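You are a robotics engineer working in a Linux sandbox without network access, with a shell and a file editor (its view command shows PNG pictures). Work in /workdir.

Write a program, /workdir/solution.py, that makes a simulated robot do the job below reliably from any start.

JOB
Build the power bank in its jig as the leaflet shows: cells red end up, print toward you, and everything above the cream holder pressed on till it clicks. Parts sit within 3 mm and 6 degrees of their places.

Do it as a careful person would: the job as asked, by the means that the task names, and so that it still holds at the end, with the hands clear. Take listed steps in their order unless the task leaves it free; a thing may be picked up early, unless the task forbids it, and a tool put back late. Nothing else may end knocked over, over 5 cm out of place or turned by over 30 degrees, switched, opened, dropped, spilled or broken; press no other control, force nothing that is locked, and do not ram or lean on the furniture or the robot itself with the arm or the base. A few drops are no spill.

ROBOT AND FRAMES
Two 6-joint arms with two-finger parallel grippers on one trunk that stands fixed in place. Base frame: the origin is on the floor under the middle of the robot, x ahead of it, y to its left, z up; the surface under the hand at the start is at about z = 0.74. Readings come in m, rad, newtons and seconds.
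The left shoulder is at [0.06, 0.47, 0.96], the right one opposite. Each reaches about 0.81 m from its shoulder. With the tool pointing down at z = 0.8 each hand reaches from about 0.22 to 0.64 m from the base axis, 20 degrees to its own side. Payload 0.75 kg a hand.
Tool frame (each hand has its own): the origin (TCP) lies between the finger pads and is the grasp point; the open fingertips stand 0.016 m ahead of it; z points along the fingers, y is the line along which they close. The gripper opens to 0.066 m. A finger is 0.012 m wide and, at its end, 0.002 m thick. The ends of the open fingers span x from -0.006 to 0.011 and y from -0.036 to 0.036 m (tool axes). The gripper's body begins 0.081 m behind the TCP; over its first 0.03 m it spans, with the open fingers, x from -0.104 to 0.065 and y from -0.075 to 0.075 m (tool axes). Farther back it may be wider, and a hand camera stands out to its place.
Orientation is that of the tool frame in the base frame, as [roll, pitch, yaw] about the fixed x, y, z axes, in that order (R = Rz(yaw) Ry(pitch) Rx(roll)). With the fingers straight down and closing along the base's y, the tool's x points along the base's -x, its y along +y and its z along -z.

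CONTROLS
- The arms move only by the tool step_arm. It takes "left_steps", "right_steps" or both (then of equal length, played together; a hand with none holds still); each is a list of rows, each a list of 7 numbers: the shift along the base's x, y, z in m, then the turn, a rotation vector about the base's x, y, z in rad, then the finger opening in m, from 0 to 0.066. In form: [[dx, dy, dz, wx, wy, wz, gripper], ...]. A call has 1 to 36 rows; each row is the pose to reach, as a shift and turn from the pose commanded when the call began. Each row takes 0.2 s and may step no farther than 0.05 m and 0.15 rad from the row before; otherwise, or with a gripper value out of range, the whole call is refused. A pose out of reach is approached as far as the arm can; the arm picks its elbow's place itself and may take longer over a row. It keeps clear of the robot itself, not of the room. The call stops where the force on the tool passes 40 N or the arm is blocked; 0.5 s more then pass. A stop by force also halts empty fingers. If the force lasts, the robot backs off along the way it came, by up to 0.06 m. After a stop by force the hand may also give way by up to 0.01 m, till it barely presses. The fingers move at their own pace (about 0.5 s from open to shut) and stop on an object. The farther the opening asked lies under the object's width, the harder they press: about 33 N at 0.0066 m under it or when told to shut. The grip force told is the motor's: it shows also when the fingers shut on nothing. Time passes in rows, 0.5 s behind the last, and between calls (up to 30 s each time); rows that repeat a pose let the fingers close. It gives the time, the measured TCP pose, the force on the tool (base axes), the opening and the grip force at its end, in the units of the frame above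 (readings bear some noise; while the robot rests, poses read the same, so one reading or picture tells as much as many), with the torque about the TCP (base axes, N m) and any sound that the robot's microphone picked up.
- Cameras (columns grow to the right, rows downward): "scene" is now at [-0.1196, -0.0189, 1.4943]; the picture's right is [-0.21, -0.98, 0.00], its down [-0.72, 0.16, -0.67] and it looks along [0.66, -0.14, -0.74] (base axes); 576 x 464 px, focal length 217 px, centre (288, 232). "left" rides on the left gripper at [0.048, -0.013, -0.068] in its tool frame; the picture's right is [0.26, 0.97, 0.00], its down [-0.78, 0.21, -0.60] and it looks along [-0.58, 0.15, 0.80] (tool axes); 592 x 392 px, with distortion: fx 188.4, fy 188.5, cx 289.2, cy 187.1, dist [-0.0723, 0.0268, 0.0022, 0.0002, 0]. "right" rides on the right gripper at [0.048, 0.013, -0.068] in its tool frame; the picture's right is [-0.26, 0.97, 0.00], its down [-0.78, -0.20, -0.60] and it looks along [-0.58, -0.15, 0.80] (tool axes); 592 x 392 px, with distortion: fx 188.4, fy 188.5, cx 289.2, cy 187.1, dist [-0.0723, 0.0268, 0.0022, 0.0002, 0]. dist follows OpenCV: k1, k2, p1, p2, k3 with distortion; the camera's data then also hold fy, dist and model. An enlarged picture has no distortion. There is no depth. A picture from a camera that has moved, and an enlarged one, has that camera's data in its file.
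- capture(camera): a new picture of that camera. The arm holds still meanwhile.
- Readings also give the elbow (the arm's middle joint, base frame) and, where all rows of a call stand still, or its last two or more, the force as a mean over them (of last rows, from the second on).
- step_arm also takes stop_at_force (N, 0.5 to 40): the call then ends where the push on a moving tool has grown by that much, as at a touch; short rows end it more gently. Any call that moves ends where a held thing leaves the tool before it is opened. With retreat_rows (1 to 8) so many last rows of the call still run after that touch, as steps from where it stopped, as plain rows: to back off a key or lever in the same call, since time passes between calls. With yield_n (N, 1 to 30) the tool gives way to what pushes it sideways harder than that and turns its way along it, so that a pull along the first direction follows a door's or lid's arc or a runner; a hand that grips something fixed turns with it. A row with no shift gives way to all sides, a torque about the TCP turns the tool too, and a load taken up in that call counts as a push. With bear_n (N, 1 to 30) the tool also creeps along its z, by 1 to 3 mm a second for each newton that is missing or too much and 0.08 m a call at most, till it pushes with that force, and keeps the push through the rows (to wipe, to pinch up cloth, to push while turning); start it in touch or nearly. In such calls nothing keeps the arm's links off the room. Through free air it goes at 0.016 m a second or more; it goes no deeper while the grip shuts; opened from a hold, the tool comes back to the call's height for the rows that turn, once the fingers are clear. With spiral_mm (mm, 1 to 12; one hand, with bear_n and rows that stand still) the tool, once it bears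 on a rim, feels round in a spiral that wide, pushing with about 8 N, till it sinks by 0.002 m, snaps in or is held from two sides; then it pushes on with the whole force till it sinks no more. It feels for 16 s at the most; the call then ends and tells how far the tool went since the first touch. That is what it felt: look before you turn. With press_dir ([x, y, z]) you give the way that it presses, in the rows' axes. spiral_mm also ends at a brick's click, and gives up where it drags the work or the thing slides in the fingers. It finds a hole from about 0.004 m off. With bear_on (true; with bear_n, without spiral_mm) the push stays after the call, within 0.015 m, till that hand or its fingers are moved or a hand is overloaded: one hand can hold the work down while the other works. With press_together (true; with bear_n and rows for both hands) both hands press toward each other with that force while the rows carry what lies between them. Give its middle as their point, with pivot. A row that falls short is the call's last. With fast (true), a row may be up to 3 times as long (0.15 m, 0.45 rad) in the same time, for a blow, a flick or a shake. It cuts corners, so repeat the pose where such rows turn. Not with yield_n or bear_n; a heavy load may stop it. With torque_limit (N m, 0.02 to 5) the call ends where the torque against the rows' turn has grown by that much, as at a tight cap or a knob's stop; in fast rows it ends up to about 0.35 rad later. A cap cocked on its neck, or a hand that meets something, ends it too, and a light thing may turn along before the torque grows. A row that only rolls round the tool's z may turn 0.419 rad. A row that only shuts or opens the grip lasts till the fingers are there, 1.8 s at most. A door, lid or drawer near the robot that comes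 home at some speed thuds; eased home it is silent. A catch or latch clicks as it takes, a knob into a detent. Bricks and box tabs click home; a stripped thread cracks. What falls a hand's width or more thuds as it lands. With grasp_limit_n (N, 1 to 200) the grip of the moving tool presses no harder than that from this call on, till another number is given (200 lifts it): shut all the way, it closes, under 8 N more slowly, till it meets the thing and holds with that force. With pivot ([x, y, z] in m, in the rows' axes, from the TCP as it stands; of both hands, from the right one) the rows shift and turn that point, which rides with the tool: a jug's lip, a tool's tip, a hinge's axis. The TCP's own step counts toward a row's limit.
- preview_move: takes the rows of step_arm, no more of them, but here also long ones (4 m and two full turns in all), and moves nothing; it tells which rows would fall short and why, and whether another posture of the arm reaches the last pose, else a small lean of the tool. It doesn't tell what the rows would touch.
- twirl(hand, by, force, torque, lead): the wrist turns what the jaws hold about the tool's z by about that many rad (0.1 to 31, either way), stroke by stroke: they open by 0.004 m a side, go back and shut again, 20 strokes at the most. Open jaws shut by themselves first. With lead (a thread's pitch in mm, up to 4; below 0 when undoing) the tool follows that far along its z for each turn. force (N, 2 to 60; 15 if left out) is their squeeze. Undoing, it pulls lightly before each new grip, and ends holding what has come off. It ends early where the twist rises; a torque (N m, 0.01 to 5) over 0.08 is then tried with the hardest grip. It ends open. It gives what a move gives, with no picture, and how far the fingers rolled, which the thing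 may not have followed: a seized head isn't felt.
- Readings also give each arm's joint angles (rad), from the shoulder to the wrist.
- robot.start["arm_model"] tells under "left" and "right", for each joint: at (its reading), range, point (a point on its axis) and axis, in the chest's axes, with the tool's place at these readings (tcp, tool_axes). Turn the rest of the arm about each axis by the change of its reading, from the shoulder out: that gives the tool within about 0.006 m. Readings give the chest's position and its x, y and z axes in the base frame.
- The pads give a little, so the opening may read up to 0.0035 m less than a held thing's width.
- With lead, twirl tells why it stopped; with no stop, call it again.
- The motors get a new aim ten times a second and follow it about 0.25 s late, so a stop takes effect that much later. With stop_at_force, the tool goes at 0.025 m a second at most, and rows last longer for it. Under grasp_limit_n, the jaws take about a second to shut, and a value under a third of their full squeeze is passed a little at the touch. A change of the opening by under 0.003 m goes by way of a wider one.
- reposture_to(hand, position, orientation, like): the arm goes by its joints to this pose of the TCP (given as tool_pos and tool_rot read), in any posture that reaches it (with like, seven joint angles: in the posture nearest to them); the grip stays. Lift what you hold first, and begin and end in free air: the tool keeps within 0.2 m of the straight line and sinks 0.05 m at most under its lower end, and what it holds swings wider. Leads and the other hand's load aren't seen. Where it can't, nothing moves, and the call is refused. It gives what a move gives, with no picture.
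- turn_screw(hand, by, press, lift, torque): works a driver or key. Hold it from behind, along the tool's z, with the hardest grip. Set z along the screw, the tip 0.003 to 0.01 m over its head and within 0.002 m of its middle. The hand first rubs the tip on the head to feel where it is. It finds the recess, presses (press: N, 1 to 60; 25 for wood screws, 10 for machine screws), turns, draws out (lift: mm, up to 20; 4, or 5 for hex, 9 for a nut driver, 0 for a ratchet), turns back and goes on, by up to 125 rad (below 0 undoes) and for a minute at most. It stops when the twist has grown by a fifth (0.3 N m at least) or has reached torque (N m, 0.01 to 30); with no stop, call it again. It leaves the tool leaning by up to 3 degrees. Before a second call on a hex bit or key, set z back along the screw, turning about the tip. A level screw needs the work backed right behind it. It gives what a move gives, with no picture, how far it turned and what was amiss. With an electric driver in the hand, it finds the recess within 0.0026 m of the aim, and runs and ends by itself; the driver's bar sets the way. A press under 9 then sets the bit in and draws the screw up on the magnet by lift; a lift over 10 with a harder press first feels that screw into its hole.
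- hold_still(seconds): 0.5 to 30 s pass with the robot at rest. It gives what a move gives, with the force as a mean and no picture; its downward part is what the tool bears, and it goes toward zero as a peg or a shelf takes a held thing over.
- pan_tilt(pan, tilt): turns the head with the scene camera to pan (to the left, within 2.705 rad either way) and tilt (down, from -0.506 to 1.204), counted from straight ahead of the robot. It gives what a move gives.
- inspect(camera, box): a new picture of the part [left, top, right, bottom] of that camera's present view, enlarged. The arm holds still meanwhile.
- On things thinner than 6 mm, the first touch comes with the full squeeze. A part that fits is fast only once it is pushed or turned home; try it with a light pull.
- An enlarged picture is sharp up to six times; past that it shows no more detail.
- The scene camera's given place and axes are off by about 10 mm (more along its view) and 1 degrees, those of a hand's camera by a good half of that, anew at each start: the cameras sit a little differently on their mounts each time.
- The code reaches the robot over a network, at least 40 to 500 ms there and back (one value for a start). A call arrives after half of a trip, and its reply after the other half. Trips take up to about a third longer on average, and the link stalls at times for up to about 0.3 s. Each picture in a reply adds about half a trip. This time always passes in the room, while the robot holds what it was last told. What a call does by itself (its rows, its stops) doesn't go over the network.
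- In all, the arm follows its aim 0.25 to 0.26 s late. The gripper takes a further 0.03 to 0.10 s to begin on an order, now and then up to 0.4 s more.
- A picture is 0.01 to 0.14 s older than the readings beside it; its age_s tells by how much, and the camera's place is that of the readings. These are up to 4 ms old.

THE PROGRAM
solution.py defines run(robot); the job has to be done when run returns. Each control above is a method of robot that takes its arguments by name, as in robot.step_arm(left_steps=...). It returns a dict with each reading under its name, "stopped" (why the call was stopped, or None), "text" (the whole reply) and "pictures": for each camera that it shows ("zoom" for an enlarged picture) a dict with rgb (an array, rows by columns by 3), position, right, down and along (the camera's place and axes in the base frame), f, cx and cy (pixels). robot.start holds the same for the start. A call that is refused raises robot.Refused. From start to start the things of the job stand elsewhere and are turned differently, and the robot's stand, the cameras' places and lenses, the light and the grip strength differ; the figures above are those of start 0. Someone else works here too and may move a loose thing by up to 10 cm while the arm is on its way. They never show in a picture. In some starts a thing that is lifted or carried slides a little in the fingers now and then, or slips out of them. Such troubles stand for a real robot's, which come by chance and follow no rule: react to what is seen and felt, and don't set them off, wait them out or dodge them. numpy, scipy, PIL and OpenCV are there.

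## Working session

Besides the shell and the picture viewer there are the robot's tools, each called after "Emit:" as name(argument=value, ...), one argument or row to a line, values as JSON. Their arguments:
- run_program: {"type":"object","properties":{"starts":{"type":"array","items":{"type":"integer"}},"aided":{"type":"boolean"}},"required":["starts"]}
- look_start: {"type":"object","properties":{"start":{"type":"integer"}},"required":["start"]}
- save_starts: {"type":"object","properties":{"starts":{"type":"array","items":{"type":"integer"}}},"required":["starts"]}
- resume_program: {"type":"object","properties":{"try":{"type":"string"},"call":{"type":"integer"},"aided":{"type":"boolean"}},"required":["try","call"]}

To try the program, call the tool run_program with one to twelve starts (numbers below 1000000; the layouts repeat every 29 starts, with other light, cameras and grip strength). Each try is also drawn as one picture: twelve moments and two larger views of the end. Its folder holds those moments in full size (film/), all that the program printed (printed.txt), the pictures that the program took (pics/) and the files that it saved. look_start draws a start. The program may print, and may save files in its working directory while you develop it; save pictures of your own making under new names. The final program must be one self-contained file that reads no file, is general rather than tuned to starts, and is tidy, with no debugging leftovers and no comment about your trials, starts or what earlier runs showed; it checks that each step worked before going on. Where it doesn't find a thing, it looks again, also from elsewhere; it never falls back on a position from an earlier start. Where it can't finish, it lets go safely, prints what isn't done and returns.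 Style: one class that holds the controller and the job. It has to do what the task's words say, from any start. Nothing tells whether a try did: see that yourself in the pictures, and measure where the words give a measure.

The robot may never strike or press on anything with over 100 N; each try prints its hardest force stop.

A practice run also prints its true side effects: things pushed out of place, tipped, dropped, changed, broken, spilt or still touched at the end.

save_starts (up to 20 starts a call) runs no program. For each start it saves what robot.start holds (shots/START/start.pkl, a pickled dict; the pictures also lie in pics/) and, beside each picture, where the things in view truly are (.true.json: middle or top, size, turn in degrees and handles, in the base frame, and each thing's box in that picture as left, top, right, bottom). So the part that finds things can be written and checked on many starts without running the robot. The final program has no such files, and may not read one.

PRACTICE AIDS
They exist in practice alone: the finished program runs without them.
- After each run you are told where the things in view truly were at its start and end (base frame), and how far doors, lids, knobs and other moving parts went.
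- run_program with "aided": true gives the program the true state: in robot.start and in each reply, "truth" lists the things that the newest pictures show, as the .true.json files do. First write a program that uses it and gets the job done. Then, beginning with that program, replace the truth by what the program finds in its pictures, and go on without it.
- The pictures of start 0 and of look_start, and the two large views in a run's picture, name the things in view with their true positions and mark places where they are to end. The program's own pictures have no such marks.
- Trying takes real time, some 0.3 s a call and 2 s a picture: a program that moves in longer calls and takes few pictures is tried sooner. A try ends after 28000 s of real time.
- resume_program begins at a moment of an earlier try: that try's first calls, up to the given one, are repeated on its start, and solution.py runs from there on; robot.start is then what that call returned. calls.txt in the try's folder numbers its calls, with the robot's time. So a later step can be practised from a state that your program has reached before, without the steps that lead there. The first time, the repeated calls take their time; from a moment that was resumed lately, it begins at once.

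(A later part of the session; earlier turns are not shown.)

```bash
cd /workdir; cat src/d_arm.py; sed -n 1,448p src/f_job.py
```

```text
# ---------------------------------------------------------------- arms and hands
# Joint angles are kept as the right arm counts them; the left arm's readings are mirrored.

AXES = (Z, Y, Y, Z, Y, Z)
LINKS = np.array([(0, 0, 0), (0.05955, 0, 0.3), (0, 0, 0.3), (0, 0, 0), (0, 0, 0), (0, 0, 0.1997)])
LOWEST = np.array([-3.054, -1.815, 0.197, -3.054, -1.833, -3.054])
HIGHEST = np.array([3.054, 1.222, 3.107, 3.054, 2.199, 3.054])
READ = [0, 1, 3, 4, 5, 6]
STIFFNESS = np.array([100, 258, 235, 55, 105, 33])
# How far a joint's aim must lead it, in rad: for the weight that it bears (per N m), and for friction.
SAG = np.array([0, 3.15, 2.3, 17, 12, 30]) * 1e-3
DRAG = np.array([3.5, 4, 8, 3.5, 2, 4]) * 1e-3
LOADED_DRAG = np.array([0, 1.25, 0, 0, 0, 0]) * 1e-3
# The fingers' widest opening, and the least change of it that they make without a detour.
WIDEST, NOTCH = 0.066, 4.4 * MM
MOUNT = pose(Rotation.from_matrix([[-0.2557, -0.776, -0.5766], [0.9668, -0.2052, -0.1526], [0, -0.5964, 0.8027]]).as_matrix(), (0.0475, 0.0127, -0.068))
PAD = np.array([2.2, 0, 16]) * MM
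TIP_EDGES = np.array([(-2.8, 0, 16), (7.1, 0, 16), (2.2, -2, 16), (2.2, 2, 16)]) * MM
# Sections of a finger (y counts outward from the gap) and of the hand behind it: z, x and y spans.
FINGER = (((16, (-2.8, 7.1), (0, 2)), (-40, (-22.6, 17.8), (5.7, 26.6))),
          ((-40, (-24, 24), (5.7, 29)), (-81, (-32, 33), (5.7, 40))))
PALM = (((-81, (-22, 33), (-75, 75)), (-110, (-22, 33), (-75, 75))),
        ((-85, (-104, -22), (-25, 25)), (-135, (-104, -22), (-25, 25))),
        ((-62, (40, 65), (-26, 26)), (-90, (33, 65), (-26, 26))),
        ((-110, (-38, 38), (-40, 40)), (-230, (-35, 35), (-35, 35))))


def chain(joints):
    """The tool's pose, and each joint's axis and a point on it, in the shoulder's frame."""
    rot, at = np.broadcast_to(np.eye(3), joints.shape[:-1] + (3, 3)), np.zeros(joints.shape[:-1] + (3,))
    axes, points = [], []
    for angle, axis, link in zip(np.moveaxis(joints, -1, 0), AXES, LINKS):
        axes.append(rot @ axis)
        points.append(at)
        rot = rot @ turn(np.multiply.outer(angle, axis))
        at = at + rot @ link
    return pose(rot, at), np.stack(axes, -2), np.stack(points, -2)


def jacobian(joints, point=(0, 0, 0)):
    """How a point of the tool shifts and turns with each joint."""
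    tool, axes, points = chain(joints)
    return np.vstack([np.cross(axes, carry(tool, point) - points).T, axes.T])


def weight_torques(joints):
    tool, axes, points = chain(joints)
    loads = ((2, 0.8, 0.7 * points[2]), (3, 0.75, 0.45 * points[2] + 0.55 * points[3]), (6, 0.7, carry(tool, [-0.012, 0, -0.11])))
    return sum(9.81 * mass * (np.cross(centre - points, -Z) * axes).sum(1) * (np.arange(6) < bearers) for bearers, mass, centre in loads)


def joint_solutions(tool):
    """Both wrist postures that give a tool pose in the shoulder's frame; NaN where it is too far."""
    wrist = tool[..., :3, 3] - LINKS[5, 2] * tool[..., :3, 2]
    upper, fore, kink = np.linalg.norm(LINKS[1]), LINKS[2, 2], np.arctan2(LINKS[1, 0], LINKS[1, 2])
    cosine = (np.square(wrist).sum(-1) - upper ** 2 - fore ** 2) / (2 * upper * fore)
    bend = np.arccos(np.clip(cosine, -1, 1))
    swing = np.arctan2(wrist[..., 1], wrist[..., 0])
    lean = np.arctan2(np.hypot(wrist[..., 0], wrist[..., 1]), wrist[..., 2]) - np.arctan2(fore * np.sin(bend), upper + fore * np.cos(bend))
    rest = turn(np.multiply.outer(-lean - bend, Y)) @ turn(np.multiply.outer(-swing, Z)) @ tool[..., :3, :3]
    both = [np.stack([swing, lean - kink, bend + kink, np.arctan2(s * rest[..., 1, 2], s * rest[..., 0, 2]),
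                      s * np.arccos(np.clip(rest[..., 2, 2], -1, 1)), np.arctan2(s * rest[..., 2, 1], -s * rest[..., 2, 0])], -1) for s in (1, -1)]
    return np.where((cosine < 1)[..., None, None], np.stack(both, -2), np.nan)


def leeway(joints):
    """How far a posture is from the joints' limits and from a straight elbow or wrist; 0.3 is well enough."""
    limits = np.minimum(joints - LOWEST, HIGHEST - joints).min(-1)
    return np.nan_to_num(np.minimum(np.minimum(4 * limits, joints[..., 2] - LOWEST[2]), 2 * np.abs(joints[..., 4]) - 0.1), nan=-1)


def joints_for(tool, counted, shift, angle):
    """The joint angles that agree best with a read tool pose and with the coarser joint readings."""
    weight = np.linalg.inv(spread(shift, angle))
    rows = jacobian(counted)
    return counted + np.linalg.solve(rows.T @ weight @ rows + np.eye(6) / 0.0007 ** 2, rows.T @ weight @ offset(chain(counted)[0], tool))


def section_solid(sections, side=1, gap=0.0):
    return solid([(x, side * (y + gap), z) for z, xs, ys in sections for x in xs for y in ys], None, 0.5)


def fingers_shape(width):
    """The fingers at an opening, with the edges that the hand's own camera sees."""
    gap, pieces = width / MM / 2, []
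    for side in (-1, 1):
        pieces += [section_solid(sections, side, gap) for sections in FINGER]
        back, front, outer = (np.array(ends) * [1, side, 1] + side * gap * Y for ends in (
            [(-2.8, -0.1, 16), (-19.1, 4.45, -30)], [(7.15, 0, 16), (15.75, 4.95, -30)], [(7, 1.95, 16), (16.15, 22.2, -30)]))
        inside, top = unit([0, -side, -0.1]), unit([1, 0, 0.3])
        pieces += [line(*back, inside, unit([-1, 0, 0.25])), line(*front, inside, top),
                   line(*outer, top, unit([0, side, 0.35])), line(back[0], front[0], inside, Z)]
    return shape(pieces)


def skin(sections, first, last):
    """Points on a solid's front and sides, from first to last mm apart, each with the margin it needs."""
    near, far = (np.array([z, *xs, *ys], float) for z, xs, ys in sections)
    rows, along = [], 0.0
    while along < 1.001:
        z, x0, x1, y0, y1 = near + along * (far - near)
        step = first + along * (last - first)
        xs, ys = np.linspace(x0, x1, count(x1 - x0 + step, step)), np.linspace(y0, y1, count(y1 - y0 + step, step))
        rows += [(x, y, z, min(0.3 * (step - 2.5) + 0.035 * max(-z - 10, 0), 8.3)) for x in xs for y in ys if along == 0 or x in (x0, x1) or y in (y0, y1)]
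        along += step / (near[0] - far[0])
    return np.array(rows) * MM


def fingertip_poses(points, way, tilt, roll):
    """Tool poses that lean by tilt toward a bearing, with the shut fingers' lowest edge at the points; and that edge."""
    rot = turn(np.outer(way, Z)) @ turn(np.outer(np.pi - tilt, Y)) @ turn(np.outer(roll, Z))
    tips = TIP_EDGES[(rot[:, 2] @ TIP_EDGES.T).argmin(1)]
    return pose(rot, points - (rot @ tips[..., None])[..., 0]), tips


PALM_SHAPE = shape([section_solid(sections) for sections in PALM])
WRIST_SHAPE = shape(box(130, 130, (-280, -140), None)[-1:])
FOREARM_SHAPE = shape(box(80, 80, (-40, 330), None)[-1:])
FINGER_SKIN = np.vstack([skin(FINGER[0], 2.5, 10), skin(FINGER[1], 16, 20)])
PALM_SKIN = np.vstack([skin(sections, step, step) for sections, step in zip(PALM, (20, 20, 14, 30))])
SKIN = np.vstack([FINGER_SKIN, FINGER_SKIN * [1, -1, 1, 1], PALM_SKIN])
SWAY = np.repeat([0.5, -0.5, 0], [len(FINGER_SKIN), len(FINGER_SKIN), len(PALM_SKIN)])


def hand_gaps(tools, widths, solids):
    """How far hands at these poses and openings stay from the solids."""
    local = SKIN[:, :3] + np.multiply.outer(np.multiply.outer(widths, SWAY), Y)
    return (distances(carry(tools, local), solids) - solids.berth * SKIN[:, 3]).min(-1)
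# ---------------------------------------------------------------- the controller

LEARNING = np.array([0.5, 0.6, 0.35, 0.15, 0.15, 0.15])
PARKED = np.array([-0.15, -0.45, 1.75, 0, 1.6, 0])
# The robot's frame in that of a station right before it, from where the search for the station sets out.
FACING = pose(turn(Z * np.pi / 2), (-0.065, -0.6225, -0.748))
# Where a hand's camera looks to measure its arm, for the right arm.
LANDMARKS = ((150, -150), (0, 0), (50, -100), (-50, -150), (0, 0), (150, -100), (-70, -100), (0, -50))


class Snag(Exception):
    """A step did not work out."""


class PowerBankBuilder:
    def __init__(self, robot):
        self.robot = robot
        self.setbacks = (Snag, robot.Refused, ValueError)
        self.random = np.random.default_rng(0)
        self.arms = [self.new_arm("right", 1), self.new_arm("left", -1)]
        self.lenses = dict(robot.start["pictures"])
        self.room, self.head = FACING, EYE
        self.midline, self.nearer = 0.0, self.arms[0]
        self.things, self.built, self.fumbles = [], [], []
        self.last_seen, self.mat_colours = {}, {}
        self.most_found, self.berth = np.inf, 1.0
        self.due = self.fast = self.popped = self.mishaps = 0
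        self.note(robot.start)
        for arm in self.arms:
            arm.aim = arm.joints

    # ------------------------------------------------------------ talking to the robot

    @staticmethod
    def new_arm(name, side):
        mirror = np.diag([1, side, 1, 1]) @ MOUNT @ np.diag([side, 1, 1, 1])
        return Record(name=name, signs=np.array([side, 1, 1, side, 1, side]), shoulder=np.array([0.06, -0.47 * side, 0.96]),
                      mount=mirror, eye=mirror, base=EYE, home=EYE, bias=np.zeros(6), sightings=[], trim=np.zeros((2, 6)), ways=np.zeros(6),
                      width=WIDEST, held=None, declined=np.zeros((0, 6)), quirks=0.01 * np.eye(9, 10))

    @property
    def owed(self):
        """How many of the clicks that are due have not been heard, or have been undone."""
        return max(self.due - self.fast, 0)

    def note(self, reply):
        """Takes in a reply's readings; counts the parts that are fast, and how often one came loose while a click was owed."""
        heard = reply.get("heard") or ""
        self.fast += heard.count("snap") - heard.count("pop")
        self.popped = self.popped + heard.count("pop") if self.owed else 0
        for arm in self.arms:
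            if arm.name + "_tool_pos" in reply:
                rot = Rotation.from_euler("xyz", reply[arm.name + "_tool_rot"]).as_matrix()
                arm.counted = np.array(reply[arm.name + "_joint angles"])[READ] * arm.signs
                arm.opening = reply[arm.name + "_gripper_width"]
                self.note_tool(arm, pose(rot, reply[arm.name + "_tool_pos"] - arm.shoulder), 0.002)
        return reply

    def note_tool(self, arm, tool, noise):
        """Takes in where a tool is told to be in its shoulder's frame, with so much noise in its turn."""
        arm.joints = joints_for(tool, arm.counted, 0.08 * MM, noise)
        if arm.held:
            arm.held.pose = self.tool(arm) @ inverse(arm.grasp)

    def note_camera(self, arm, camera):
        """Follows an arm's creep by its camera's told pose, less what has always set that apart from the readings."""
        read, told = chain(arm.joints)[0], shifted(camera @ inverse(arm.mount), -arm.shoulder)
        rows = np.c_[np.eye(6), np.eye(6, 3) @ read[:3, :3]]
        arm.quirks += rows.T @ np.c_[rows, offset(read, told)]
        self.note_tool(arm, nudged(told, -rows @ np.linalg.solve(arm.quirks[:, :9], arm.quirks[:, 9])), 0.001)

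    def call(self, control, mover=None, aim=None, **arguments):
        """Runs one of the robot's controls, keeping track of the moving arm's aim and of what the hands hold."""
        reply = self.note(getattr(self.robot, control)(**arguments))
        stop = reply.get("stopped") or ""
        halted, short = "commanded pose is now" in stop, any("out of reach" in key for key in reply)
        if mover:
            mover.aim = mover.joints if halted else mover.joints + self.lead(mover, mover.joints, mover.ways) if short else aim
        if short:
            mover.declined = np.vstack([mover.declined, aim])
        for arm in self.arms:
            if arm.held and (arm.opening < 0.6 * arm.grip_width - MM or arm.name + " hand): the held thing left" in stop):
                thing, arm.held = arm.held, None
                if not self.on_stack(thing):
                    self.forget(thing)
                raise Snag("the %s slipped out of the fingers" % thing.part.name)
            if arm.held and arm.opening < min(0.85 * arm.grip_width, arm.grip_width - 5.5 * MM):
                arm.grip_width = arm.opening + MM
                raise Snag("the %s has turned in the fingers" % arm.held.part.name)
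        if short or halted and "the held thing left" not in stop:
            raise Snag("the %s arm %s" % (mover.name, "was stopped" if halted else "fell short"))
        return reply

    def other(self, arm):
        return self.arms[arm is self.arms[0]]

    def tool(self, arm, joints=None):
        """The tool's true pose in the station's frame."""
        return arm.base @ chain((arm.joints if joints is None else joints) + arm.bias)[0]

    def postures(self, arm, tools):
        return joint_solutions(inverse(arm.base) @ tools) - arm.bias

    @staticmethod
    def freedom(arm, joints):
        """The leeway of postures; there is none near one that the arm fell short of."""
        return np.where((np.abs(joints[..., None, :] - arm.declined).max(-1) < 0.25).any(-1), 0, leeway(joints))

    def posture_near(self, arm, tools, joints):
        """Of the two postures for each tool pose, the one nearer to these joints."""
        both = self.postures(arm, tools)
        first = np.abs(both[..., 0, :] - joints).sum(-1) < np.abs(both[..., 1, :] - joints).sum(-1)
        return np.where(first[..., None], both[..., 0, :], both[..., 1, :])

    # ------------------------------------------------------------ moving

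    def lead(self, arm, joints, ways):
        """How far the joints' aims must lead them so that they move these ways (-1 to 1)."""
        torques = weight_torques(joints)
        trim = np.where(ways > 0, arm.trim[1], arm.trim[0])
        return ways * (DRAG + LOADED_DRAG * np.abs(torques)) - SAG * torques + np.abs(ways) * trim

    def play(self, arm, aims, width=None):
        """Plays joint aims as rows of step_arm; the fingers take up a new opening in the last row."""
        stops = np.vstack([arm.aim, aims])
        tools = chain(stops)[0]
        strides = np.linalg.norm(offset(tools[:-1], tools[1:]).reshape(-1, 2, 3), axis=2) / [0.04, 0.12]
        aims = np.vstack([np.linspace(a, b, int(stride.max()) + 2)[1:] for a, b, stride in zip(stops, stops[1:], strides)])
        while len(aims) > 36:
            self.play(arm, aims[:30])
            aims = aims[30:]
        rows = np.c_[offset(chain(arm.aim)[0], chain(aims)[0]), np.full(len(aims), arm.width)]
        arm.width = rows[-1, 6] = arm.width if width is None else float(np.clip(width, 0, WIDEST))
        self.call("step_arm", arm, aims[-1], **{arm.name + "_steps": rows.tolist()})

    def grip(self, arm, width):
        self.play(arm, [arm.aim], width)

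    def relax(self, arm):
        """Takes the strain off the joints, so that the arm neither creeps nor bears on anything."""
        arm.ways = np.zeros(6)
        self.play(arm, [arm.joints + self.lead(arm, arm.joints, arm.ways)])

    def swing(self, arm, joints, splits=2):
        """Goes to a posture through free air, in shorter swings if the robot refuses a long one."""
< truncated lines 274-327 >
...l, pace=8 * MM, learn=True):
        """Glides up to a pose; where that would stretch the arm too far, the shoulder alone lifts the tool as high."""
        if leeway(self.straight(arm, arm.joints, goal, pace)).min() > 0.05:
            self.glide(arm, goal, pace, learn=learn)
        else:
            self.dip(arm, min(self.tool(arm)[2, 3] - goal[2, 3], -5 * MM))

    def alight(self, arm, tool, point, hover, tolerance, lever=0.0):
        """Lands a point of the tool where a pose has it; from the height of hover on it sinks by the shoulder alone."""
        way_down = arm.base[:3, :3] @ jacobian(arm.joints, point)[:3, 1]
        ready = shifted(tool, way_down / way_down[2] * hover)
        self.glide(arm, ready, 4 * MM)
        self.settle(arm, ready, [tolerance, tolerance, 2.5 * MM], point, 8, lever)
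        before = carry(self.tool(arm), point) - carry(tool, point)  #D
        for _ in range(3):
            height = (carry(self.tool(arm), point) - carry(tool, point))[2]
            if height > 1.2 * MM:
                self.dip(arm, height + 1.5 * MM)
        print("   alight", self.robot.n, (before * 1e3).round(1), ((carry(self.tool(arm), point) - carry(tool, point)) * 1e3).round(1))  #D

    def bear_down(self, arm, point, most, enough, stages=6):
        """Bears down with a point of the tool, in stages up to a force, till that is enough or something comes loose."""
        touching, give, popped = arm.aim, -jacobian(arm.joints, point)[2] / STIFFNESS, self.popped
        start = carry(self.tool(arm), point)  #D
        for shares in np.linspace(0, 1, 2 * stages + 1)[1:].reshape(stages, 2):
            if self.popped <= popped and not enough(shares[-1]):
                self.play(arm, touching + np.outer(most * shares, give))
                print("    F %.1f" % (most * shares[-1]), ((carry(self.tool(arm), point) - start) * 1e3).round(1), self.robot.last[arm.name + "_force"])  #D
        self.relax(arm)

    def settle(self, arm, goal, tolerance, point=PAD, tries=4, lever=0.0):
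        """Corrects the arm until a point of the tool is where the goal has it, within a tolerance along x, y and z.

        With a lever, all that lies so far from the point has to be about as near."""
        scale = np.r_[np.broadcast_to(tolerance, 3), [1.2 * MM / max(lever, 0.048)] * 3]
        for attempt in range(tries + 1):
            tool = self.tool(arm)
            miss = np.r_[carry(goal, point) - carry(tool, point), offset(tool, goal)[3:]] / scale
            if np.linalg.norm(miss) < 1 or attempt == tries:
                return np.linalg.norm(miss)
            rows = np.kron(np.eye(2), arm.base[:3, :3]) @ jacobian(arm.joints + arm.bias, point) / scale[:, None]
            self.follow(arm, [arm.joints + np.linalg.solve(rows.T @ rows + np.eye(6) / 0.025 ** 2, rows.T @ miss)])

    def arm_solids(self, arm):
        """The hand, the forearm and what the hand holds, as (shape, pose) pairs."""
        _, axes, points = chain(arm.joints + arm.bias)
        forearm = arm.base @ pose(np.column_stack([np.cross(axes[2], axes[3]), axes[2], axes[3]]), points[2])
        return self.hand_solids(arm) + [(FOREARM_SHAPE, forearm)] + ([(arm.held.part.shape, arm.held.pose)] if arm.held else [])

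    def put(self, thing, m):
        """Takes a thing to be at this pose, also within the hand that holds it."""
        thing.pose = m
        for arm in self.arms:
            if arm.held is thing:
                arm.grasp = inverse(m) @ self.tool(arm)

    def lying(self, but=None):
        """The things that no hand holds, as (shape, pose) pairs."""
        return [(thing.part.shape, thing.pose) for thing in self.things if thing is not but and all(thing is not arm.held for arm in self.arms)]

    def obstacles(self, but=None, arm=None, wary=False):
        """All that is in a hand's way; with an arm, the other arm too, and if wary, all room that unknown things may take up."""
        more = (self.arm_solids(self.other(arm)) if arm else []) + [(HEADROOM, EYE)] * wary
        return placed((ROOM, EYE), (BODY, self.room), (STATION, EYE), (BASE, EYE), *self.lying(but), *more, berth=self.berth)

    def arm_gaps(self, arm, joints, solids):
        """How far the arm and its load stay from the solids in these postures."""
        tools, _, points = chain(joints + arm.bias)
        tools, points = arm.base @ tools, carry(arm.base, points)
        forearm = points[:, 2:3] + np.linspace(0, 1, 8)[:, None] * (points[:, 3:4] - points[:, 2:3])
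        gaps = np.minimum(hand_gaps(tools, arm.opening, solids), distances(forearm, solids, 0.07).min(1) - 0.045)
        if arm.held:
            gaps = np.minimum(gaps, distances(carry(tools @ inverse(arm.grasp), arm.held.part.points), solids).min(1))
        return gaps

    def way_to(self, arm, goal, solids):
        """Postures by way of which the arm gets to the goal without touching anything."""
        start = arm.joints
        ends = self.arm_gaps(arm, np.array([start, goal]), solids)
        tips = self.tool(arm, np.array([start, goal]))[:, :3, 3]

        def free(a, b, margin):
            path = np.linspace(a, b, int(np.abs(b - a).max() / 0.04) + 3)
            away = np.linalg.norm(self.tool(arm, path)[:, None, :3, 3] - tips, axis=2)
            return (self.arm_gaps(arm, path, solids) > np.minimum((ends - MM + 0.12 * away).min(1), margin)).all()

        def raised(joints, by):
            return np.clip(joints + by * np.array([0, -1, 0.25, 0, 0, 0]), LOWEST + 0.05, HIGHEST - 0.05)

        for margin in (16 * MM, 8 * MM) * int(ends[1] > -4 * MM):
            routes = [[], [raised((start + goal) / 2, 0.2)], [raised((start + goal) / 2, 0.45)]]
            routes += [[raised(start, by), raised(goal, by)] for by in (0.12, 0.25, 0.5, 0.8)]
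            routes += [[raised(end, self.random.uniform(0.05, 0.7)) + self.random.normal(0, 0.12, 6) * [1, 0, 1, 1, 1, 0] for end in (start, goal)] for _ in range(25)]
            for route in routes:
                stops = np.clip([start] + route + [goal], LOWEST, HIGHEST)
                if all(free(a, b, margin) for a, b in zip(stops, stops[1:])):
                    return stops
        raise Snag("there is no free way for the %s arm" % arm.name)

    def travel(self, arm, goal, wary=False):
        """Takes the arm to a posture, in swings that stay near straight lines."""
        stops = self.way_to(arm, goal, self.obstacles(arm=arm, wary=wary))
        for a, b in zip(stops, stops[1:]):
            for pieces in range(1, 6):
                tips = self.tool(arm, np.linspace(a, b, 8 * pieces + 1))[:, :3, 3]
                bows = np.array([tips[8 * i:8 * i + 9] - np.linspace(tips[8 * i], tips[8 * i + 8], 9) for i in range(pieces)])
                if np.linalg.norm(bows, axis=2).max() < 0.13 and bows[..., 2].min() > -0.03:
                    break
            for joints in np.linspace(a, b, pieces + 1)[1:]:
                self.swing(arm, joints)

    def park(self, arm):
        if np.abs(arm.joints - PARKED).max() > 0.1:
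            self.travel(arm, PARKED)

    # ------------------------------------------------------------ looking

    def hand_solids(self, arm):
        return [(body, self.tool(arm)) for body in (fingers_shape(arm.opening), PALM_SHAPE)]

    def look(self, arm, points=None):
        """A picture from a hand's camera (the scene camera, without an arm), enlarged to frame the points."""
        name = arm.name if arm else "scene"
        lens = self.lenses[name]
        size = np.array(lens["rgb"].shape[1::-1])
        low, high = np.zeros(2), size
        if points is not None:
            local = carry(inverse(self.tool(arm) @ arm.eye if arm else self.head), points.reshape(-1, 3))
            flat = np.clip(local[:, :2] / np.maximum(local[:, 2:], 0.01), -1.6, 1.6)
            k1, k2 = lens.get("dist", (0, 0))[:2]
            square = np.square(flat).sum(1, keepdims=True)
            pixels = np.clip(lens["f"] * flat * (1 + k1 * square + k2 * square ** 2) + [lens["cx"], lens["cy"]], 0, size)
            span = size * np.clip((np.ptp(pixels, axis=0) / size).max(), 1 / 6, 1)
            low = np.clip((pixels.min(0) + pixels.max(0) - span) / 2, 0, size - span)
            high = low + span
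        pic = picture(self.call("inspect", camera=name, box=np.r_[low, high].round().astype(int).tolist())["pictures"]["zoom"])
        if arm:
            self.note_camera(arm, pic.pose)
        pic.pose = self.tool(arm) @ arm.eye if arm else self.head
        pic.hands = [body for each in self.arms for body in self.arm_solids(each)[:1 if each is arm else 3]]
        pic.name, pic.blockers = name, placed(*pic.hands).planes
        return pic

    def look_at(self, arm, thing, also=np.zeros((0, 3))):
        """A picture of a thing and of some more points, with all that may hide the thing."""
        middle = carry(thing.pose, thing.part.middle)
        pic = self.look(arm, np.vstack([middle + (carry(thing.pose, thing.part.points) - middle) * 1.15, middle + 0.02 * np.r_[np.eye(3), -np.eye(3)], also]))
        pic.blockers = placed(*pic.hands, *self.lying(thing), (BASE, EYE), (FIXTURES, EYE), (PLATFORM, self.room)).planes
        return pic

    def vantages(self, arm, target, distance, zeniths=(0, 50 * DEG), n=1500):
        """Postures from which the hand's camera sees a point above the fingertips."""
        zenith, azimuth, roll = self.random.uniform([zeniths[0], -np.pi, -np.pi], [zeniths[1], np.pi, np.pi], (n, 3)).T
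        rot = turn(np.outer(azimuth, Z)) @ turn(np.outer(np.pi + zenith, Y)) @ turn(np.outer(roll, Z))
        cameras = pose(rot @ turn(-0.38 * X), target - distance * rot[:, :, 2])
        joints = self.postures(arm, cameras @ inverse(arm.eye)).reshape(-1, 6)
        return joints[self.freedom(arm, joints) > 0.4]

    # ------------------------------------------------------------ calibration

    def find_station(self):
        """Finds the station with the scene camera, and so where the robot stands; tells whether it is plainly there."""
        told, self.room = picture(self.lenses["scene"]).pose, FACING
        for cover in (spread([0.05, 0.03, 0.01], [0.02, 0.02, 0.03]), spread(0.005, 0.01)):
            self.head = self.room @ told
            self.stand()
            pic = self.look(None, STATION.corners[0] * 1.1)
            found = locate(STATION, EYE, pic, cover, 20000)
            self.head = inverse(found.pose) @ self.head
            step = offset(found.pose, EYE)
            self.room = pose(turn(step[5] * Z), step[:3] * [1, 1, 0]) @ self.room
        self.stand()
        pic.pose, self.mat_colours = self.head, {}
        self.balance(pic)
        print(round(found.match, 2), self.room[:3, 3])  #D
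        return found.match > 0.5

    def stand(self):
        for arm in self.arms:
            arm.base = self.room @ pose(at=arm.shoulder)

    def find_fingers(self, arm):
        """Finds how the hand's camera sits, from the fingers in its pictures."""
        found = Record(pose=EYE, cover=about(spread(6 * MM, 0.008), EYE, arm.mount[:3, 3]))
        for width in (0.03, WIDEST):
            self.grip(arm, width)
            pic = self.look(arm, carry(self.tool(arm), np.array([(0, y, z) for y in (-0.04, 0.04) for z in (-0.025, 0.03)])))
            pic.pose, pic.blockers = arm.mount, pic.blockers[:0]
            found = locate(fingers_shape(arm.opening), found.pose, pic, found.cover + spread(0.2 * MM, 0.001), 4000)
        arm.eye = inverse(found.pose) @ arm.mount
        arm.fingers = inverse(arm.eye), np.linalg.inv(np.linalg.cholesky(found.cover + spread(0.2 * MM, 0.002)))
        print(arm.name, round(found.match, 2))  #D

    def sight_station(self, arm):
        """Takes the station in the hand camera's view as one more measurement of the arm."""
        pic = self.look(arm)
        doubt = 0.15 if len(arm.sightings) > 3 else 1
        found = locate(STATION, EYE, pic, about(spread(0.015 * doubt, 0.04 * doubt), EYE, pic.pose[:3, 3]), 5000)
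        if found.match > 0.45 and found.seen > 80:
            self.balance(pic)
            cover = found.cover + about(spread(0.3 * MM, 0.0015), EYE, pic.pose[:3, 3])
            arm.sightings.append((arm.joints, inverse(pic.pose) @ found.pose, np.linalg.inv(np.linalg.cholesky(cover))))
            self.adjust(arm)

    def adjust(self, arm):
        """Fits the joints' zeros, the camera's mount and the shoulder's place to all sightings."""
        joints, stations, weights = map(np.array, zip(*arm.sightings))
        eye, base = inverse(arm.fingers[0]), self.room @ pose(at=arm.shoulder)
        usual = np.array([0.01] * 3 + [0.04] * 3 + [0.015, 0.015, 0.004, 0.004, 0.004, 0.02])

        def misfit(p):
            arm.bias, arm.base, arm.eye = p[:6], nudged(base, p[6:12]), nudged(EYE, p[12:]) @ eye
            misses = weights @ offset(EYE, self.tool(arm, joints) @ arm.eye @ stations)[..., None]
            return np.r_[misses.ravel(), p[:12] / usual, arm.fingers[1] @ p[12:]]

        misfit(least_squares(misfit, np.zeros(18), loss="soft_l1", f_scale=2, x_scale=0.01, max_nfev=30).x)

    def calibrate(self, arm):
        """Measures an arm by looking at the station from postures that are all unlike."""
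        self.find_fingers(arm)
        for x, y in 2 * LANDMARKS:
            if len(arm.sightings) < len(LANDMARKS):
                joints = self.vantages(arm, np.array([x if arm.signs[0] > 0 else -x - 180, y, 0]) * MM, 0.3)
                tools = self.tool(arm, joints)
                joints = joints[(carry(tools, SKIN[::4, :3])[..., 2].min(1) > 0.14) & (hand_gaps(tools, WIDEST, placed((ROOM, EYE))) > 0.015)]
                novelty = np.min([np.linalg.norm(np.sin((joints - before[0]) / 2), axis=1) for before in arm.sightings or [(PARKED,)]], axis=0)
                with suppress(Snag):
                    self.travel(arm, joints[np.argmax(novelty - 0.08 * np.abs(joints - arm.joints).sum(1))], wary=True)
                    self.sight_station(arm)
        print(arm.name, len(arm.sightings), "sightings", self.robot.n)  #D
        if len(arm.sightings) < len(LANDMARKS) / 2:
            raise Snag("the %s hand's camera does not find the station" % arm.name)
        self.travel(arm, PARKED, wary=True)
        arm.home = arm.base

    def prepare(self):
        """Finds the station, with the head turned if need be, and measures both arms against it."""
        self.stand()
        for arm in self.arms:
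            self.swing(arm, PARKED)
        glances = [-0.1, 0.25, -0.45]
        while not self.find_station():
            if not glances:
                raise Snag("the jig is not to be seen")
            self.call("pan_tilt", pan=glances.pop(0), tilt=0.85)
            self.lenses["scene"] = self.call("capture", camera="scene")["pictures"]["scene"]
        for arm in self.arms:
            self.calibrate(arm)
        self.midline = np.mean([arm.home[0, 3] for arm in self.arms])
        self.nearer = self.arms[int(self.midline > 0)]
```

```bash
cd /workdir; cat dev/x12.py; cat dev/go.sh; cat dev/x11.py; cat /tmp/a9.py; cat /tmp/m.py; cat src/c_vision.py
```

```text
class Mini(Dev):
    lean = 0
    def to_do(self):
        return [(p, s) for p, s in super().to_do() if p in (HOLDER, BOARD, PLUG)]
    def missing(self):
        return [p for p in super().missing()]
    def clear_jig(self, scene): pass
    def insert(self, arm, goal):
        if arm.held.part is PLUG:
            goal = pose(at=goal[:3, 3] + 4 * MM * Z) @ pose(turn(self.lean * DEG * Y)) @ pose(goal[:3, :3], -4 * MM * Z)
        super().insert(arm, goal)
    def true(self, tag):
        ts = [t for t in self.robot.last.get('truth', []) if t['centre'][2] > .82 and abs(t['centre'][0] - .623) < .012 and ('plug' in t['name'] or 'board' in t['name'])]
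        tell(tag, self.robot.n, 'owed', self.owed, ' '.join('%s(%.0f %.0f %.0f yaw %.0f tilt %d)' % (t['name'][-4:], *(np.array(t['centre']) * 1e3 - [623, -65, 843]), (t['yaw'] % 180) - 90, t['tilt']) for t in sorted(ts, key=lambda t: t['centre'][1])))
def exp(job):
    job.prepare()
    k = int(abs(job.robot.start['left_tool_pos'][0]) * 1e4) % 2
    leans = [(7, -10, 4), (-7, 10, -4)][k]
    for _ in range(10):
        if not job.to_do() or job.robot.n > 620: break
        part, seat = job.to_do()[0]
        if part is PLUG: job.lean = leans[3 - len(job.to_do())] if not job.mishaps else 0
        print('==', part.name, job.lean)
        ok = job.try_step(); job.mishaps = 0 if ok else job.mishaps + 1
        if part is PLUG: job.true('lean %d ok %s' % (job.lean, ok))
        if part is PLUG and ok:
            thing, arm = job.built[-1], job.nearer
            job.park(job.other(arm))
            for side in (np.sign(job.lean) or 1) * np.array([-1, 1] if len(job.to_do()) == 2 else [-1]):
                PLUG.firm = 0.95
                try:
                    job.press(arm, thing, np.array([5.5 * side * np.sign(thing.pose[0, 0]), 0, 20]) * MM, 1)
                    s = thing.pose; job.measure((arm,), thing, s, spread([MM, MM, 2 * MM], 0.08)); print('vision', offset(s, thing.pose) * 1e3); thing.pose = s
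                except Snag as e: tell('snag', e)
                PLUG.firm = 0
                job.true('  pressed %d' % side)
def run(robot): develop(robot, exp, Mini)
#!/bin/bash
# go.sh exp.py 'python lines'
cd /workdir/src; echo "$2" > /tmp/params.py; python3 build.py ../dev/rec.py ../dev/hand0.py ../dev/$1 /tmp/params.py; cd ..; python3 -c "import solution"; date
class Full(Dev):
    report = []
    def try_step(self):
        part, seat = (self.to_do() or [(Record(name='mend'), EYE)])[0]; n = self.robot.n
        if n > LIMIT: raise Snag('call limit')
        print('==', part.name, (seat[:3, 3] * 1e3).round(), 'call', n, 'real %.0f' % (time.time() - self.robot.t0), 'owed', self.owed, 'try', self.mishaps)
        ok = super().try_step()
        self.report.append('%s%s:%d' % (part.name[:2], '' if ok else '!', self.robot.n - n))
        return ok
def exp(job):
    try: job.build()
    finally: tell(' '.join(job.report), 'owed', job.owed, 'left', len(job.to_do()))
    job.look(None, box_corners((0, 0, .05), (.08, .05, .06)))
def run(robot): develop(robot, exp, Full)
import sys,glob,json; sys.path.insert(0,'/workdir/dev')
from vw import *
import re
def loadpic(f):
    d=json.load(open(f[:-4]+'.json')); d['rgb']=cv2.imread(f)[...,::-1]; return picture(d)
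ims=[]
for d in sorted(glob.glob('/workdir/runs/%s_*'%sys.argv[1])):
    if d[-3:] in sys.argv[2:]: continue
    f=sorted(glob.glob(d+'/pics/*zoom*.png'),key=lambda f:int(f.split('/')[-1].split('_')[0]))[-1]
    p=loadpic(f); room=FACING.copy()
    if int(d[-3:])%29 in (9,27): room[0,3]+=0.1
    p.pose=room@p.pose
    seats=PLUG.seats[::-1] if int(d[-3:])%29 not in (9,27) else PLUG.seats
    body=joined((SHELL.shape,SHELL.seats[0]),(LID.shape,LID.seats[0]),(BUTTON.shape,BUTTON.seats[0]),*[(PLUG.shape,s) for s in PLUG.seats])
    cov=about(spread(5*MM,0.05),EYE,p.pose[:3,3])
    fd=max((locate(body,EYE,p,cov*k,30000) for k in (0.5,1,2)),key=lambda f:f.match)
    p.pose=inverse(fd.pose)@p.pose
    fd=locate(body,EYE,p,about(spread(1*MM,0.03),EYE,p.pose[:3,3])); p.pose=inverse(fd.pose)@p.pose
    out=[];sh=[]
    for s in PLUG.seats:
        p.blockers=placed((LID.shape,LID.seats[0]),*[(PLUG.shape,t) for t in PLUG.seats if not np.allclose(t,s)]).planes
        g=locate(PLUG.shape,s,p,about(spread([1*MM,1*MM,1.5*MM],0.1),s,carry(s,Z*0.008)),8000)
        o=offset(s,g.pose); sh.append((PLUG.shape,g.pose))
        out.append('%.2f/%d %s deg %s'%(g.match,g.seen,((carry(g.pose,PLUG.middle)-carry(s,PLUG.middle))*1e3).round(1),(o[3:]/DEG).round(1)))
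    print(d[-3:],'%.2f'%fd.match,' | '.join(out))
    im=draw(p,(LID.shape,LID.seats[0]),*sh,scale=1); ims.append(cv2.resize(im,(560,371)))
while len(ims)%3: ims.append(ims[0]*0)
cv2.imwrite('/workdir/pics/a.png',np.vstack([np.hstack(ims[i:i+3]) for i in range(0,len(ims),3)]))
import glob,cv2,numpy as np,sys
ims=[]
for d in sorted(glob.glob('/workdir/runs/%s_*'%sys.argv[1])):
    fs=sorted(glob.glob(d+'/pics/*zoom*.png')+glob.glob(d+'/pics/*zoom*.jpg'),key=lambda f:int(f.split('/')[-1].split('_')[0]))
    im=cv2.imread(fs[-1]); h,w=im.shape[:2]; s=420/max(h,w); im=cv2.resize(im,None,fx=s,fy=s,interpolation=cv2.INTER_AREA)
    c=np.zeros((330,420,3),np.uint8); c[:im.shape[0],:im.shape[1]]=im[:330]
    cv2.putText(c,d[-3:]+' '+fs[-1].split('/')[-1],(4,18),0,0.6,(0,255,255),2); ims.append(c)
while len(ims)%4: ims.append(ims[0]*0)
cv2.imwrite('/workdir/pics/a.png',np.vstack([np.hstack(ims[i:i+4]) for i in range(0,len(ims),4)]))
# ---------------------------------------------------------------- pictures

def picture(data):
    """A reply's picture without distortion, with its camera's pose as told and its edge strengths."""
    rgb = np.ascontiguousarray(data["rgb"], np.uint8)
    f, cx, cy = data["f"], data["cx"], data["cy"]
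    if "dist" in data:
        lens = np.array([[f, 0, cx], [0, data.get("fy", f), cy], [0, 0, 1]])
        rgb = cv2.undistort(rgb, lens, np.array(data["dist"]), None, np.array([[f, 0, cx], [0, f, cy], [0, 0, 1]]))
    axes = Rotation.from_matrix(np.column_stack([data["right"], data["down"], data["along"]])).as_matrix()
    smooth = cv2.GaussianBlur(rgb.astype(np.float32), (0, 0), 0.8)
    gx, gy = cv2.Scharr(smooth, -1, 1, 0) / 32, cv2.Scharr(smooth, -1, 0, 1) / 32
    level = cv2.GaussianBlur(smooth.mean(2), (0, 0), 5)
    tensor = np.dstack([(gx * gx).mean(2), (gx * gy).mean(2), (gy * gy).mean(2), level])
    grain = float(np.sqrt(np.median(tensor[::3, ::3, 0] + tensor[::3, ::3, 2])))
    return Record(rgb=rgb, smooth=smooth, tensor=tensor, grain=grain, f=f, centre=np.array([cx, cy]),
                  size=np.array(rgb.shape[1::-1]), pose=pose(axes, data["position"]), cover=np.zeros((6, 6)),
                  blockers=np.zeros((0, FACES, 4)), maps={}, gain=np.ones(3, np.float32), expected=np.zeros(rgb.shape[:2], np.uint16))


def project(pic, points):
    local = (np.asarray(points) - pic.pose[:3, 3]) @ pic.pose[:3, :3]
    depth = np.maximum(local[..., 2], 1e-3)
    return pic.centre + pic.f * local[..., :2] / depth[..., None], depth


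def in_view(pic, pixels, border=2):
    return ((pixels > border) & (pixels < pic.size - 1 - border)).all(-1)


def ray_to_level(pic, pixels, z):
    ways = np.insert((np.asarray(pixels) - pic.centre) / pic.f, 2, 1, axis=-1) @ pic.pose[:3, :3].T
    return pic.pose[:3, 3] + ways * ((z - pic.pose[2, 3]) / np.minimum(ways[..., 2], -1e-3))[..., None]


def lookup(image, pixels):
    pixels = pixels.astype(np.float32)
    grid = pixels.reshape(len(pixels), -1, 2)
    values = cv2.remap(image, grid[..., 0], grid[..., 1], cv2.INTER_LINEAR, borderMode=cv2.BORDER_REPLICATE)
    return values.reshape(pixels.shape[:-1] + image.shape[2:])


def edge_points(body, eye):
    """Where a shape's edge samples appear from an eye in its own frame, and which of them face it."""
    e = body.edges
    core, tangent, n1, n2, radius, side = e[:, :3], e[:, 3:6], e[:, 6:9], e[:, 9:12], e[:, 12:13], e[:, 13]
    sight = unit(eye - core)
    a, b = (n1 * sight).sum(1), (n2 * sight).sum(1)
    across = np.cross(tangent, sight)
    sine = np.linalg.norm(across, axis=1)
    across = unit(across)
    across *= np.where(side != 0, side, np.sign((across * (n1 + n2)).sum(1)))[:, None]
    rim = (side != 0) | (a * b < 0)
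    out = np.where(rim[:, None], across, unit(n1 + n2))
    shown = ((side != 0) | (np.maximum(a, b) > 0.08)) & (sine > 0.2)
    return core + radius * out, out, shown, rim


def outline(body, m, pic):
    """The edge samples of a shape at pose m that the picture shows."""
    eye = carry(inverse(m), pic.pose[:3, 3])
    local, out, shown, rim = edge_points(body, eye)
    points = carry(m, local)
    pixels, depth = project(pic, points)
    index = np.flatnonzero(shown & in_view(pic, pixels) & (depth > 0.015))
    index = index[~hidden(local[index] + 0.1 * MM * out[index], eye, body.inner)]
    index = index[~hidden(points[index], pic.pose[:3, 3], pic.blockers)]
    along = unit(project(pic, carry(m, local[index] + MM * body.edges[index, 3:6]))[0] - pixels[index])
    return Record(index=index, local=local[index], points=points[index], pixels=pixels[index], depth=depth[index],
                  normals=np.c_[-along[:, 1], along[:, 0]], rim=rim[index])


def edge_strength(pic, tensor, nx, ny):
    """The gradient along a direction, and how surely (0 to 1) that is an edge."""
    xx, xy, yy, level = np.moveaxis(tensor, -1, 0)
    along = np.maximum(nx * nx * xx + 2 * nx * ny * xy + ny * ny * yy, 0)
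    clean = np.sqrt(np.maximum(along - 2.5 * np.maximum(xx + yy - along, 0), 0))
    excess = np.maximum(clean - 1.2 * pic.grain, 0)
    return np.sqrt(along), excess / (excess + 0.8 + 0.02 * level)


def edge_candidates(pic, seen, reach):
    """For each sample, the offsets along its normal at which the picture has an edge, and their weights."""
    steps = np.arange(-reach - 1, reach + 2)
    normal = seen.normals[:, None]
    spots = seen.pixels[:, None] + steps[:, None] * normal
    aside = 1.3 * normal[..., ::-1] * [1, -1]
    tensor = sum(lookup(pic.tensor, spots + s * aside) for s in (-1, 0, 1)) / 3
    slope, sure = edge_strength(pic, tensor, normal[..., 0], normal[..., 1])
    before, middle, after = slope[:, :-2], slope[:, 1:-1], slope[:, 2:]
    peak = (middle >= before) & (middle > after) & in_view(pic, spots[:, 1:-1])
    fine = np.clip(0.5 * (after - before) / np.maximum(2 * middle - before - after, 1e-6), -0.5, 0.5)
    return steps[1:-1] + fine, np.where(peak, sure[:, 1:-1], 0)


def nearest_edges(offsets, weights, expected, width):
    score = weights ** 2 / (1 + ((offsets - expected[:, None]) / width) ** 2)
    rows, best = np.arange(len(score)), score.argmax(1)
    return offsets[rows, best], weights[rows, best]


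def illusion(body, m, pic):
    """The covariance by which a shape may seem to be off: the camera's pose and the shape's size are not exact."""
    sight = np.r_[(carry(m, body.middle) - pic.pose[:3, 3]) * 0.12 * MM / np.median(body.size), 0, 0, 0]
    return about(pic.cover, m, np.zeros(3)) + np.outer(sight, sight)


def fit(body, start, pic, cover, slack=3 * MM, anchor=None):
    """Refines a shape's pose until its edges lie on those of the picture.

    cover is the covariance of the anchor pose (the start, if none is given); slack is how far off
    the start may be. The result holds the pose as it seems, and what follows for the true pose."""
    anchor = start if anchor is None else anchor
    m, prior = start, np.linalg.inv(cover + illusion(body, anchor, pic))
    for reach in (slack, slack / 2, min(slack / 4, 0.6 * MM)):
        seen = outline(body, m, pic)
        if len(seen.index) < 6:
            return Record(pose=anchor, seems=anchor, match=0.0, cover=cover, seen=0)
        pixels = max(reach * pic.f / np.median(seen.depth), 1.6)
        candidates = edge_candidates(pic, seen, int(min(1.5 * pixels + 2, 45)))
        for narrow in (1.0, 0.7, 0.5, 0.4):
            points = carry(m, seen.local)
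            now, depth = project(pic, points)
            moved = ((now - seen.pixels) * seen.normals).sum(1)
            width = max(narrow * pixels, 0.8)
            found, sure = nearest_edges(*candidates, moved, width)
            miss = found - moved
            slant = ((now - pic.centre) / pic.f * seen.normals).sum(1)
            pull = np.c_[seen.normals, -slant] @ pic.pose[:3, :3].T * (pic.f / depth)[:, None]
            rows = np.c_[pull, np.cross(points - m[:3, 3], pull)]
            noise = 0.5 ** 2 + (0.12 * MM * pic.f / depth) ** 2
            weight = sure * np.where(seen.rim, 1, 0.5) / (1 + (miss / width) ** 2) ** 2 / noise / max(1, len(miss) / 60)
            information = prior + rows.T @ (rows * weight[:, None])
            m = nudged(m, np.linalg.solve(information, prior @ offset(m, anchor) + rows.T @ (weight * miss)))
    share = cover @ prior
    return Record(pose=nudged(anchor, share @ offset(anchor, m)), seems=m, seen=len(miss),
                  match=float(np.mean(np.minimum(2 * sure, 1) * np.exp(-0.125 * miss ** 2 / noise))),
                  cover=cover - share @ cover + share @ np.linalg.inv(information) @ share.T)


def edge_maps(pic, shrink):
    """Edge sureness in eight directions, at 1 / shrink of the picture's size."""
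    if not pic.maps:
        angles = np.arange(8, dtype=np.float32) * np.float32(np.pi / 8)
        pic.maps[1] = [edge_strength(pic, pic.tensor, np.cos(a), np.sin(a))[1] for a in angles]
    if shrink not in pic.maps:
        kernel = np.ones((shrink | 1, shrink | 1), np.uint8)
        maps = np.array([cv2.blur(cv2.dilate(m, kernel), kernel.shape)[::shrink, ::shrink] for m in pic.maps[1]])
        pic.maps[shrink] = np.pad(maps, ((0, 0), (1, 1), (1, 1)), constant_values=0.2)
    return pic.maps[shrink]


def search(body, start, pic, cover, tries=1500):
    """Poses, best first, whose edges match the picture; cover is the covariance of the start's error."""
    seen = outline(body, start, pic)
    if len(seen.index) < 6:
        return [start]
    every = slice(None, None, max(1, len(seen.index) // 110))
    points, normals = seen.points[every], seen.normals[every]
    way = np.round(np.arctan2(normals[:, 1], normals[:, 0]) * 8 / np.pi).astype(int) % 8
    values, vectors = np.linalg.eigh(cover)
    root = vectors * np.sqrt(np.maximum(values, 0))
    random = np.random.default_rng(0)
    arms = ((points - start[:3, 3]) @ pic.pose[:3, :3]).astype(np.float32)
    origin = (start[:3, 3] - pic.pose[:3, 3]) @ pic.pose[:3, :3]

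    def pixels_after(draws):
        steps = (draws @ root.T).reshape(-1, 2, 3) @ pic.pose[:3, :3]
        local = turn(steps[:, 1]).astype(np.float32) @ arms.T + (origin + steps[:, 0]).astype(np.float32)[..., None]
        return local[:, :2] / np.maximum(local[:, 2:], 1e-3) * np.float32(pic.f) + pic.centre.astype(np.float32)[:, None]

    blur = np.sqrt(np.median(np.square(pixels_after(np.eye(6)) - seen.pixels[every].T).sum((0, 1))))
    best, scale = np.zeros((1, 6)), 1.2
    for _ in range(4):
        shrink = int(min((2, 3, 5, 8), key=lambda s: abs(s - blur * scale / 4)))
        draws = np.vstack([best, best[random.integers(len(best), size=tries)] + scale * random.normal(size=(tries, 6))])
        maps = edge_maps(pic, shrink)
        col, row = np.moveaxis((pixels_after(draws) / shrink + 1.5).astype(np.int32), 1, 0)
        score = maps[way, np.clip(row, 0, maps.shape[1] - 1), np.clip(col, 0, maps.shape[2] - 1)].mean(1)
        best = draws[np.argsort(0.003 * np.square(draws).sum(1) - score)[:25]]
        if blur * scale < 4:
            break
        scale, tries = 0.4 * scale, max(tries // 2, 400)
    spots, kept = pixels_after(best), []
    for i in range(len(best)):
        if all(np.abs(spots[i] - spots[k]).mean() > 2.5 for k in kept):
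            kept.append(i)
    return [nudged(start, root @ best[i]) for i in kept[:3]]


def locate(body, start, pic, cover, tries=1500):
    """Searches about the start for the shape in the picture and fits it there."""
    slack = 5 * min(np.linalg.norm(carry(start, body.middle) - pic.pose[:3, 3]), 0.3) / pic.f
    guesses = search(body, start, pic, cover + illusion(body, start, pic), tries)
    return max((fit(body, m, pic, cover, slack, start) for m in guesses), key=lambda found: found.match)


def track(body, start, pic, cover, *doubts):
    """Like locate, but while the shape is not plainly there, it looks farther afield by these shifts and turns."""
    best = locate(body, start, pic, cover)
    for doubt in doubts:
        if best.match < 0.62:
            found = locate(body, start, pic, cover + about(spread(*doubt), start, carry(start, body.middle)), 8000)
            if found.match > max(best.match + 0.1, 0.55) and found.seen > 0.6 * best.seen:
                best = found
    return best
```

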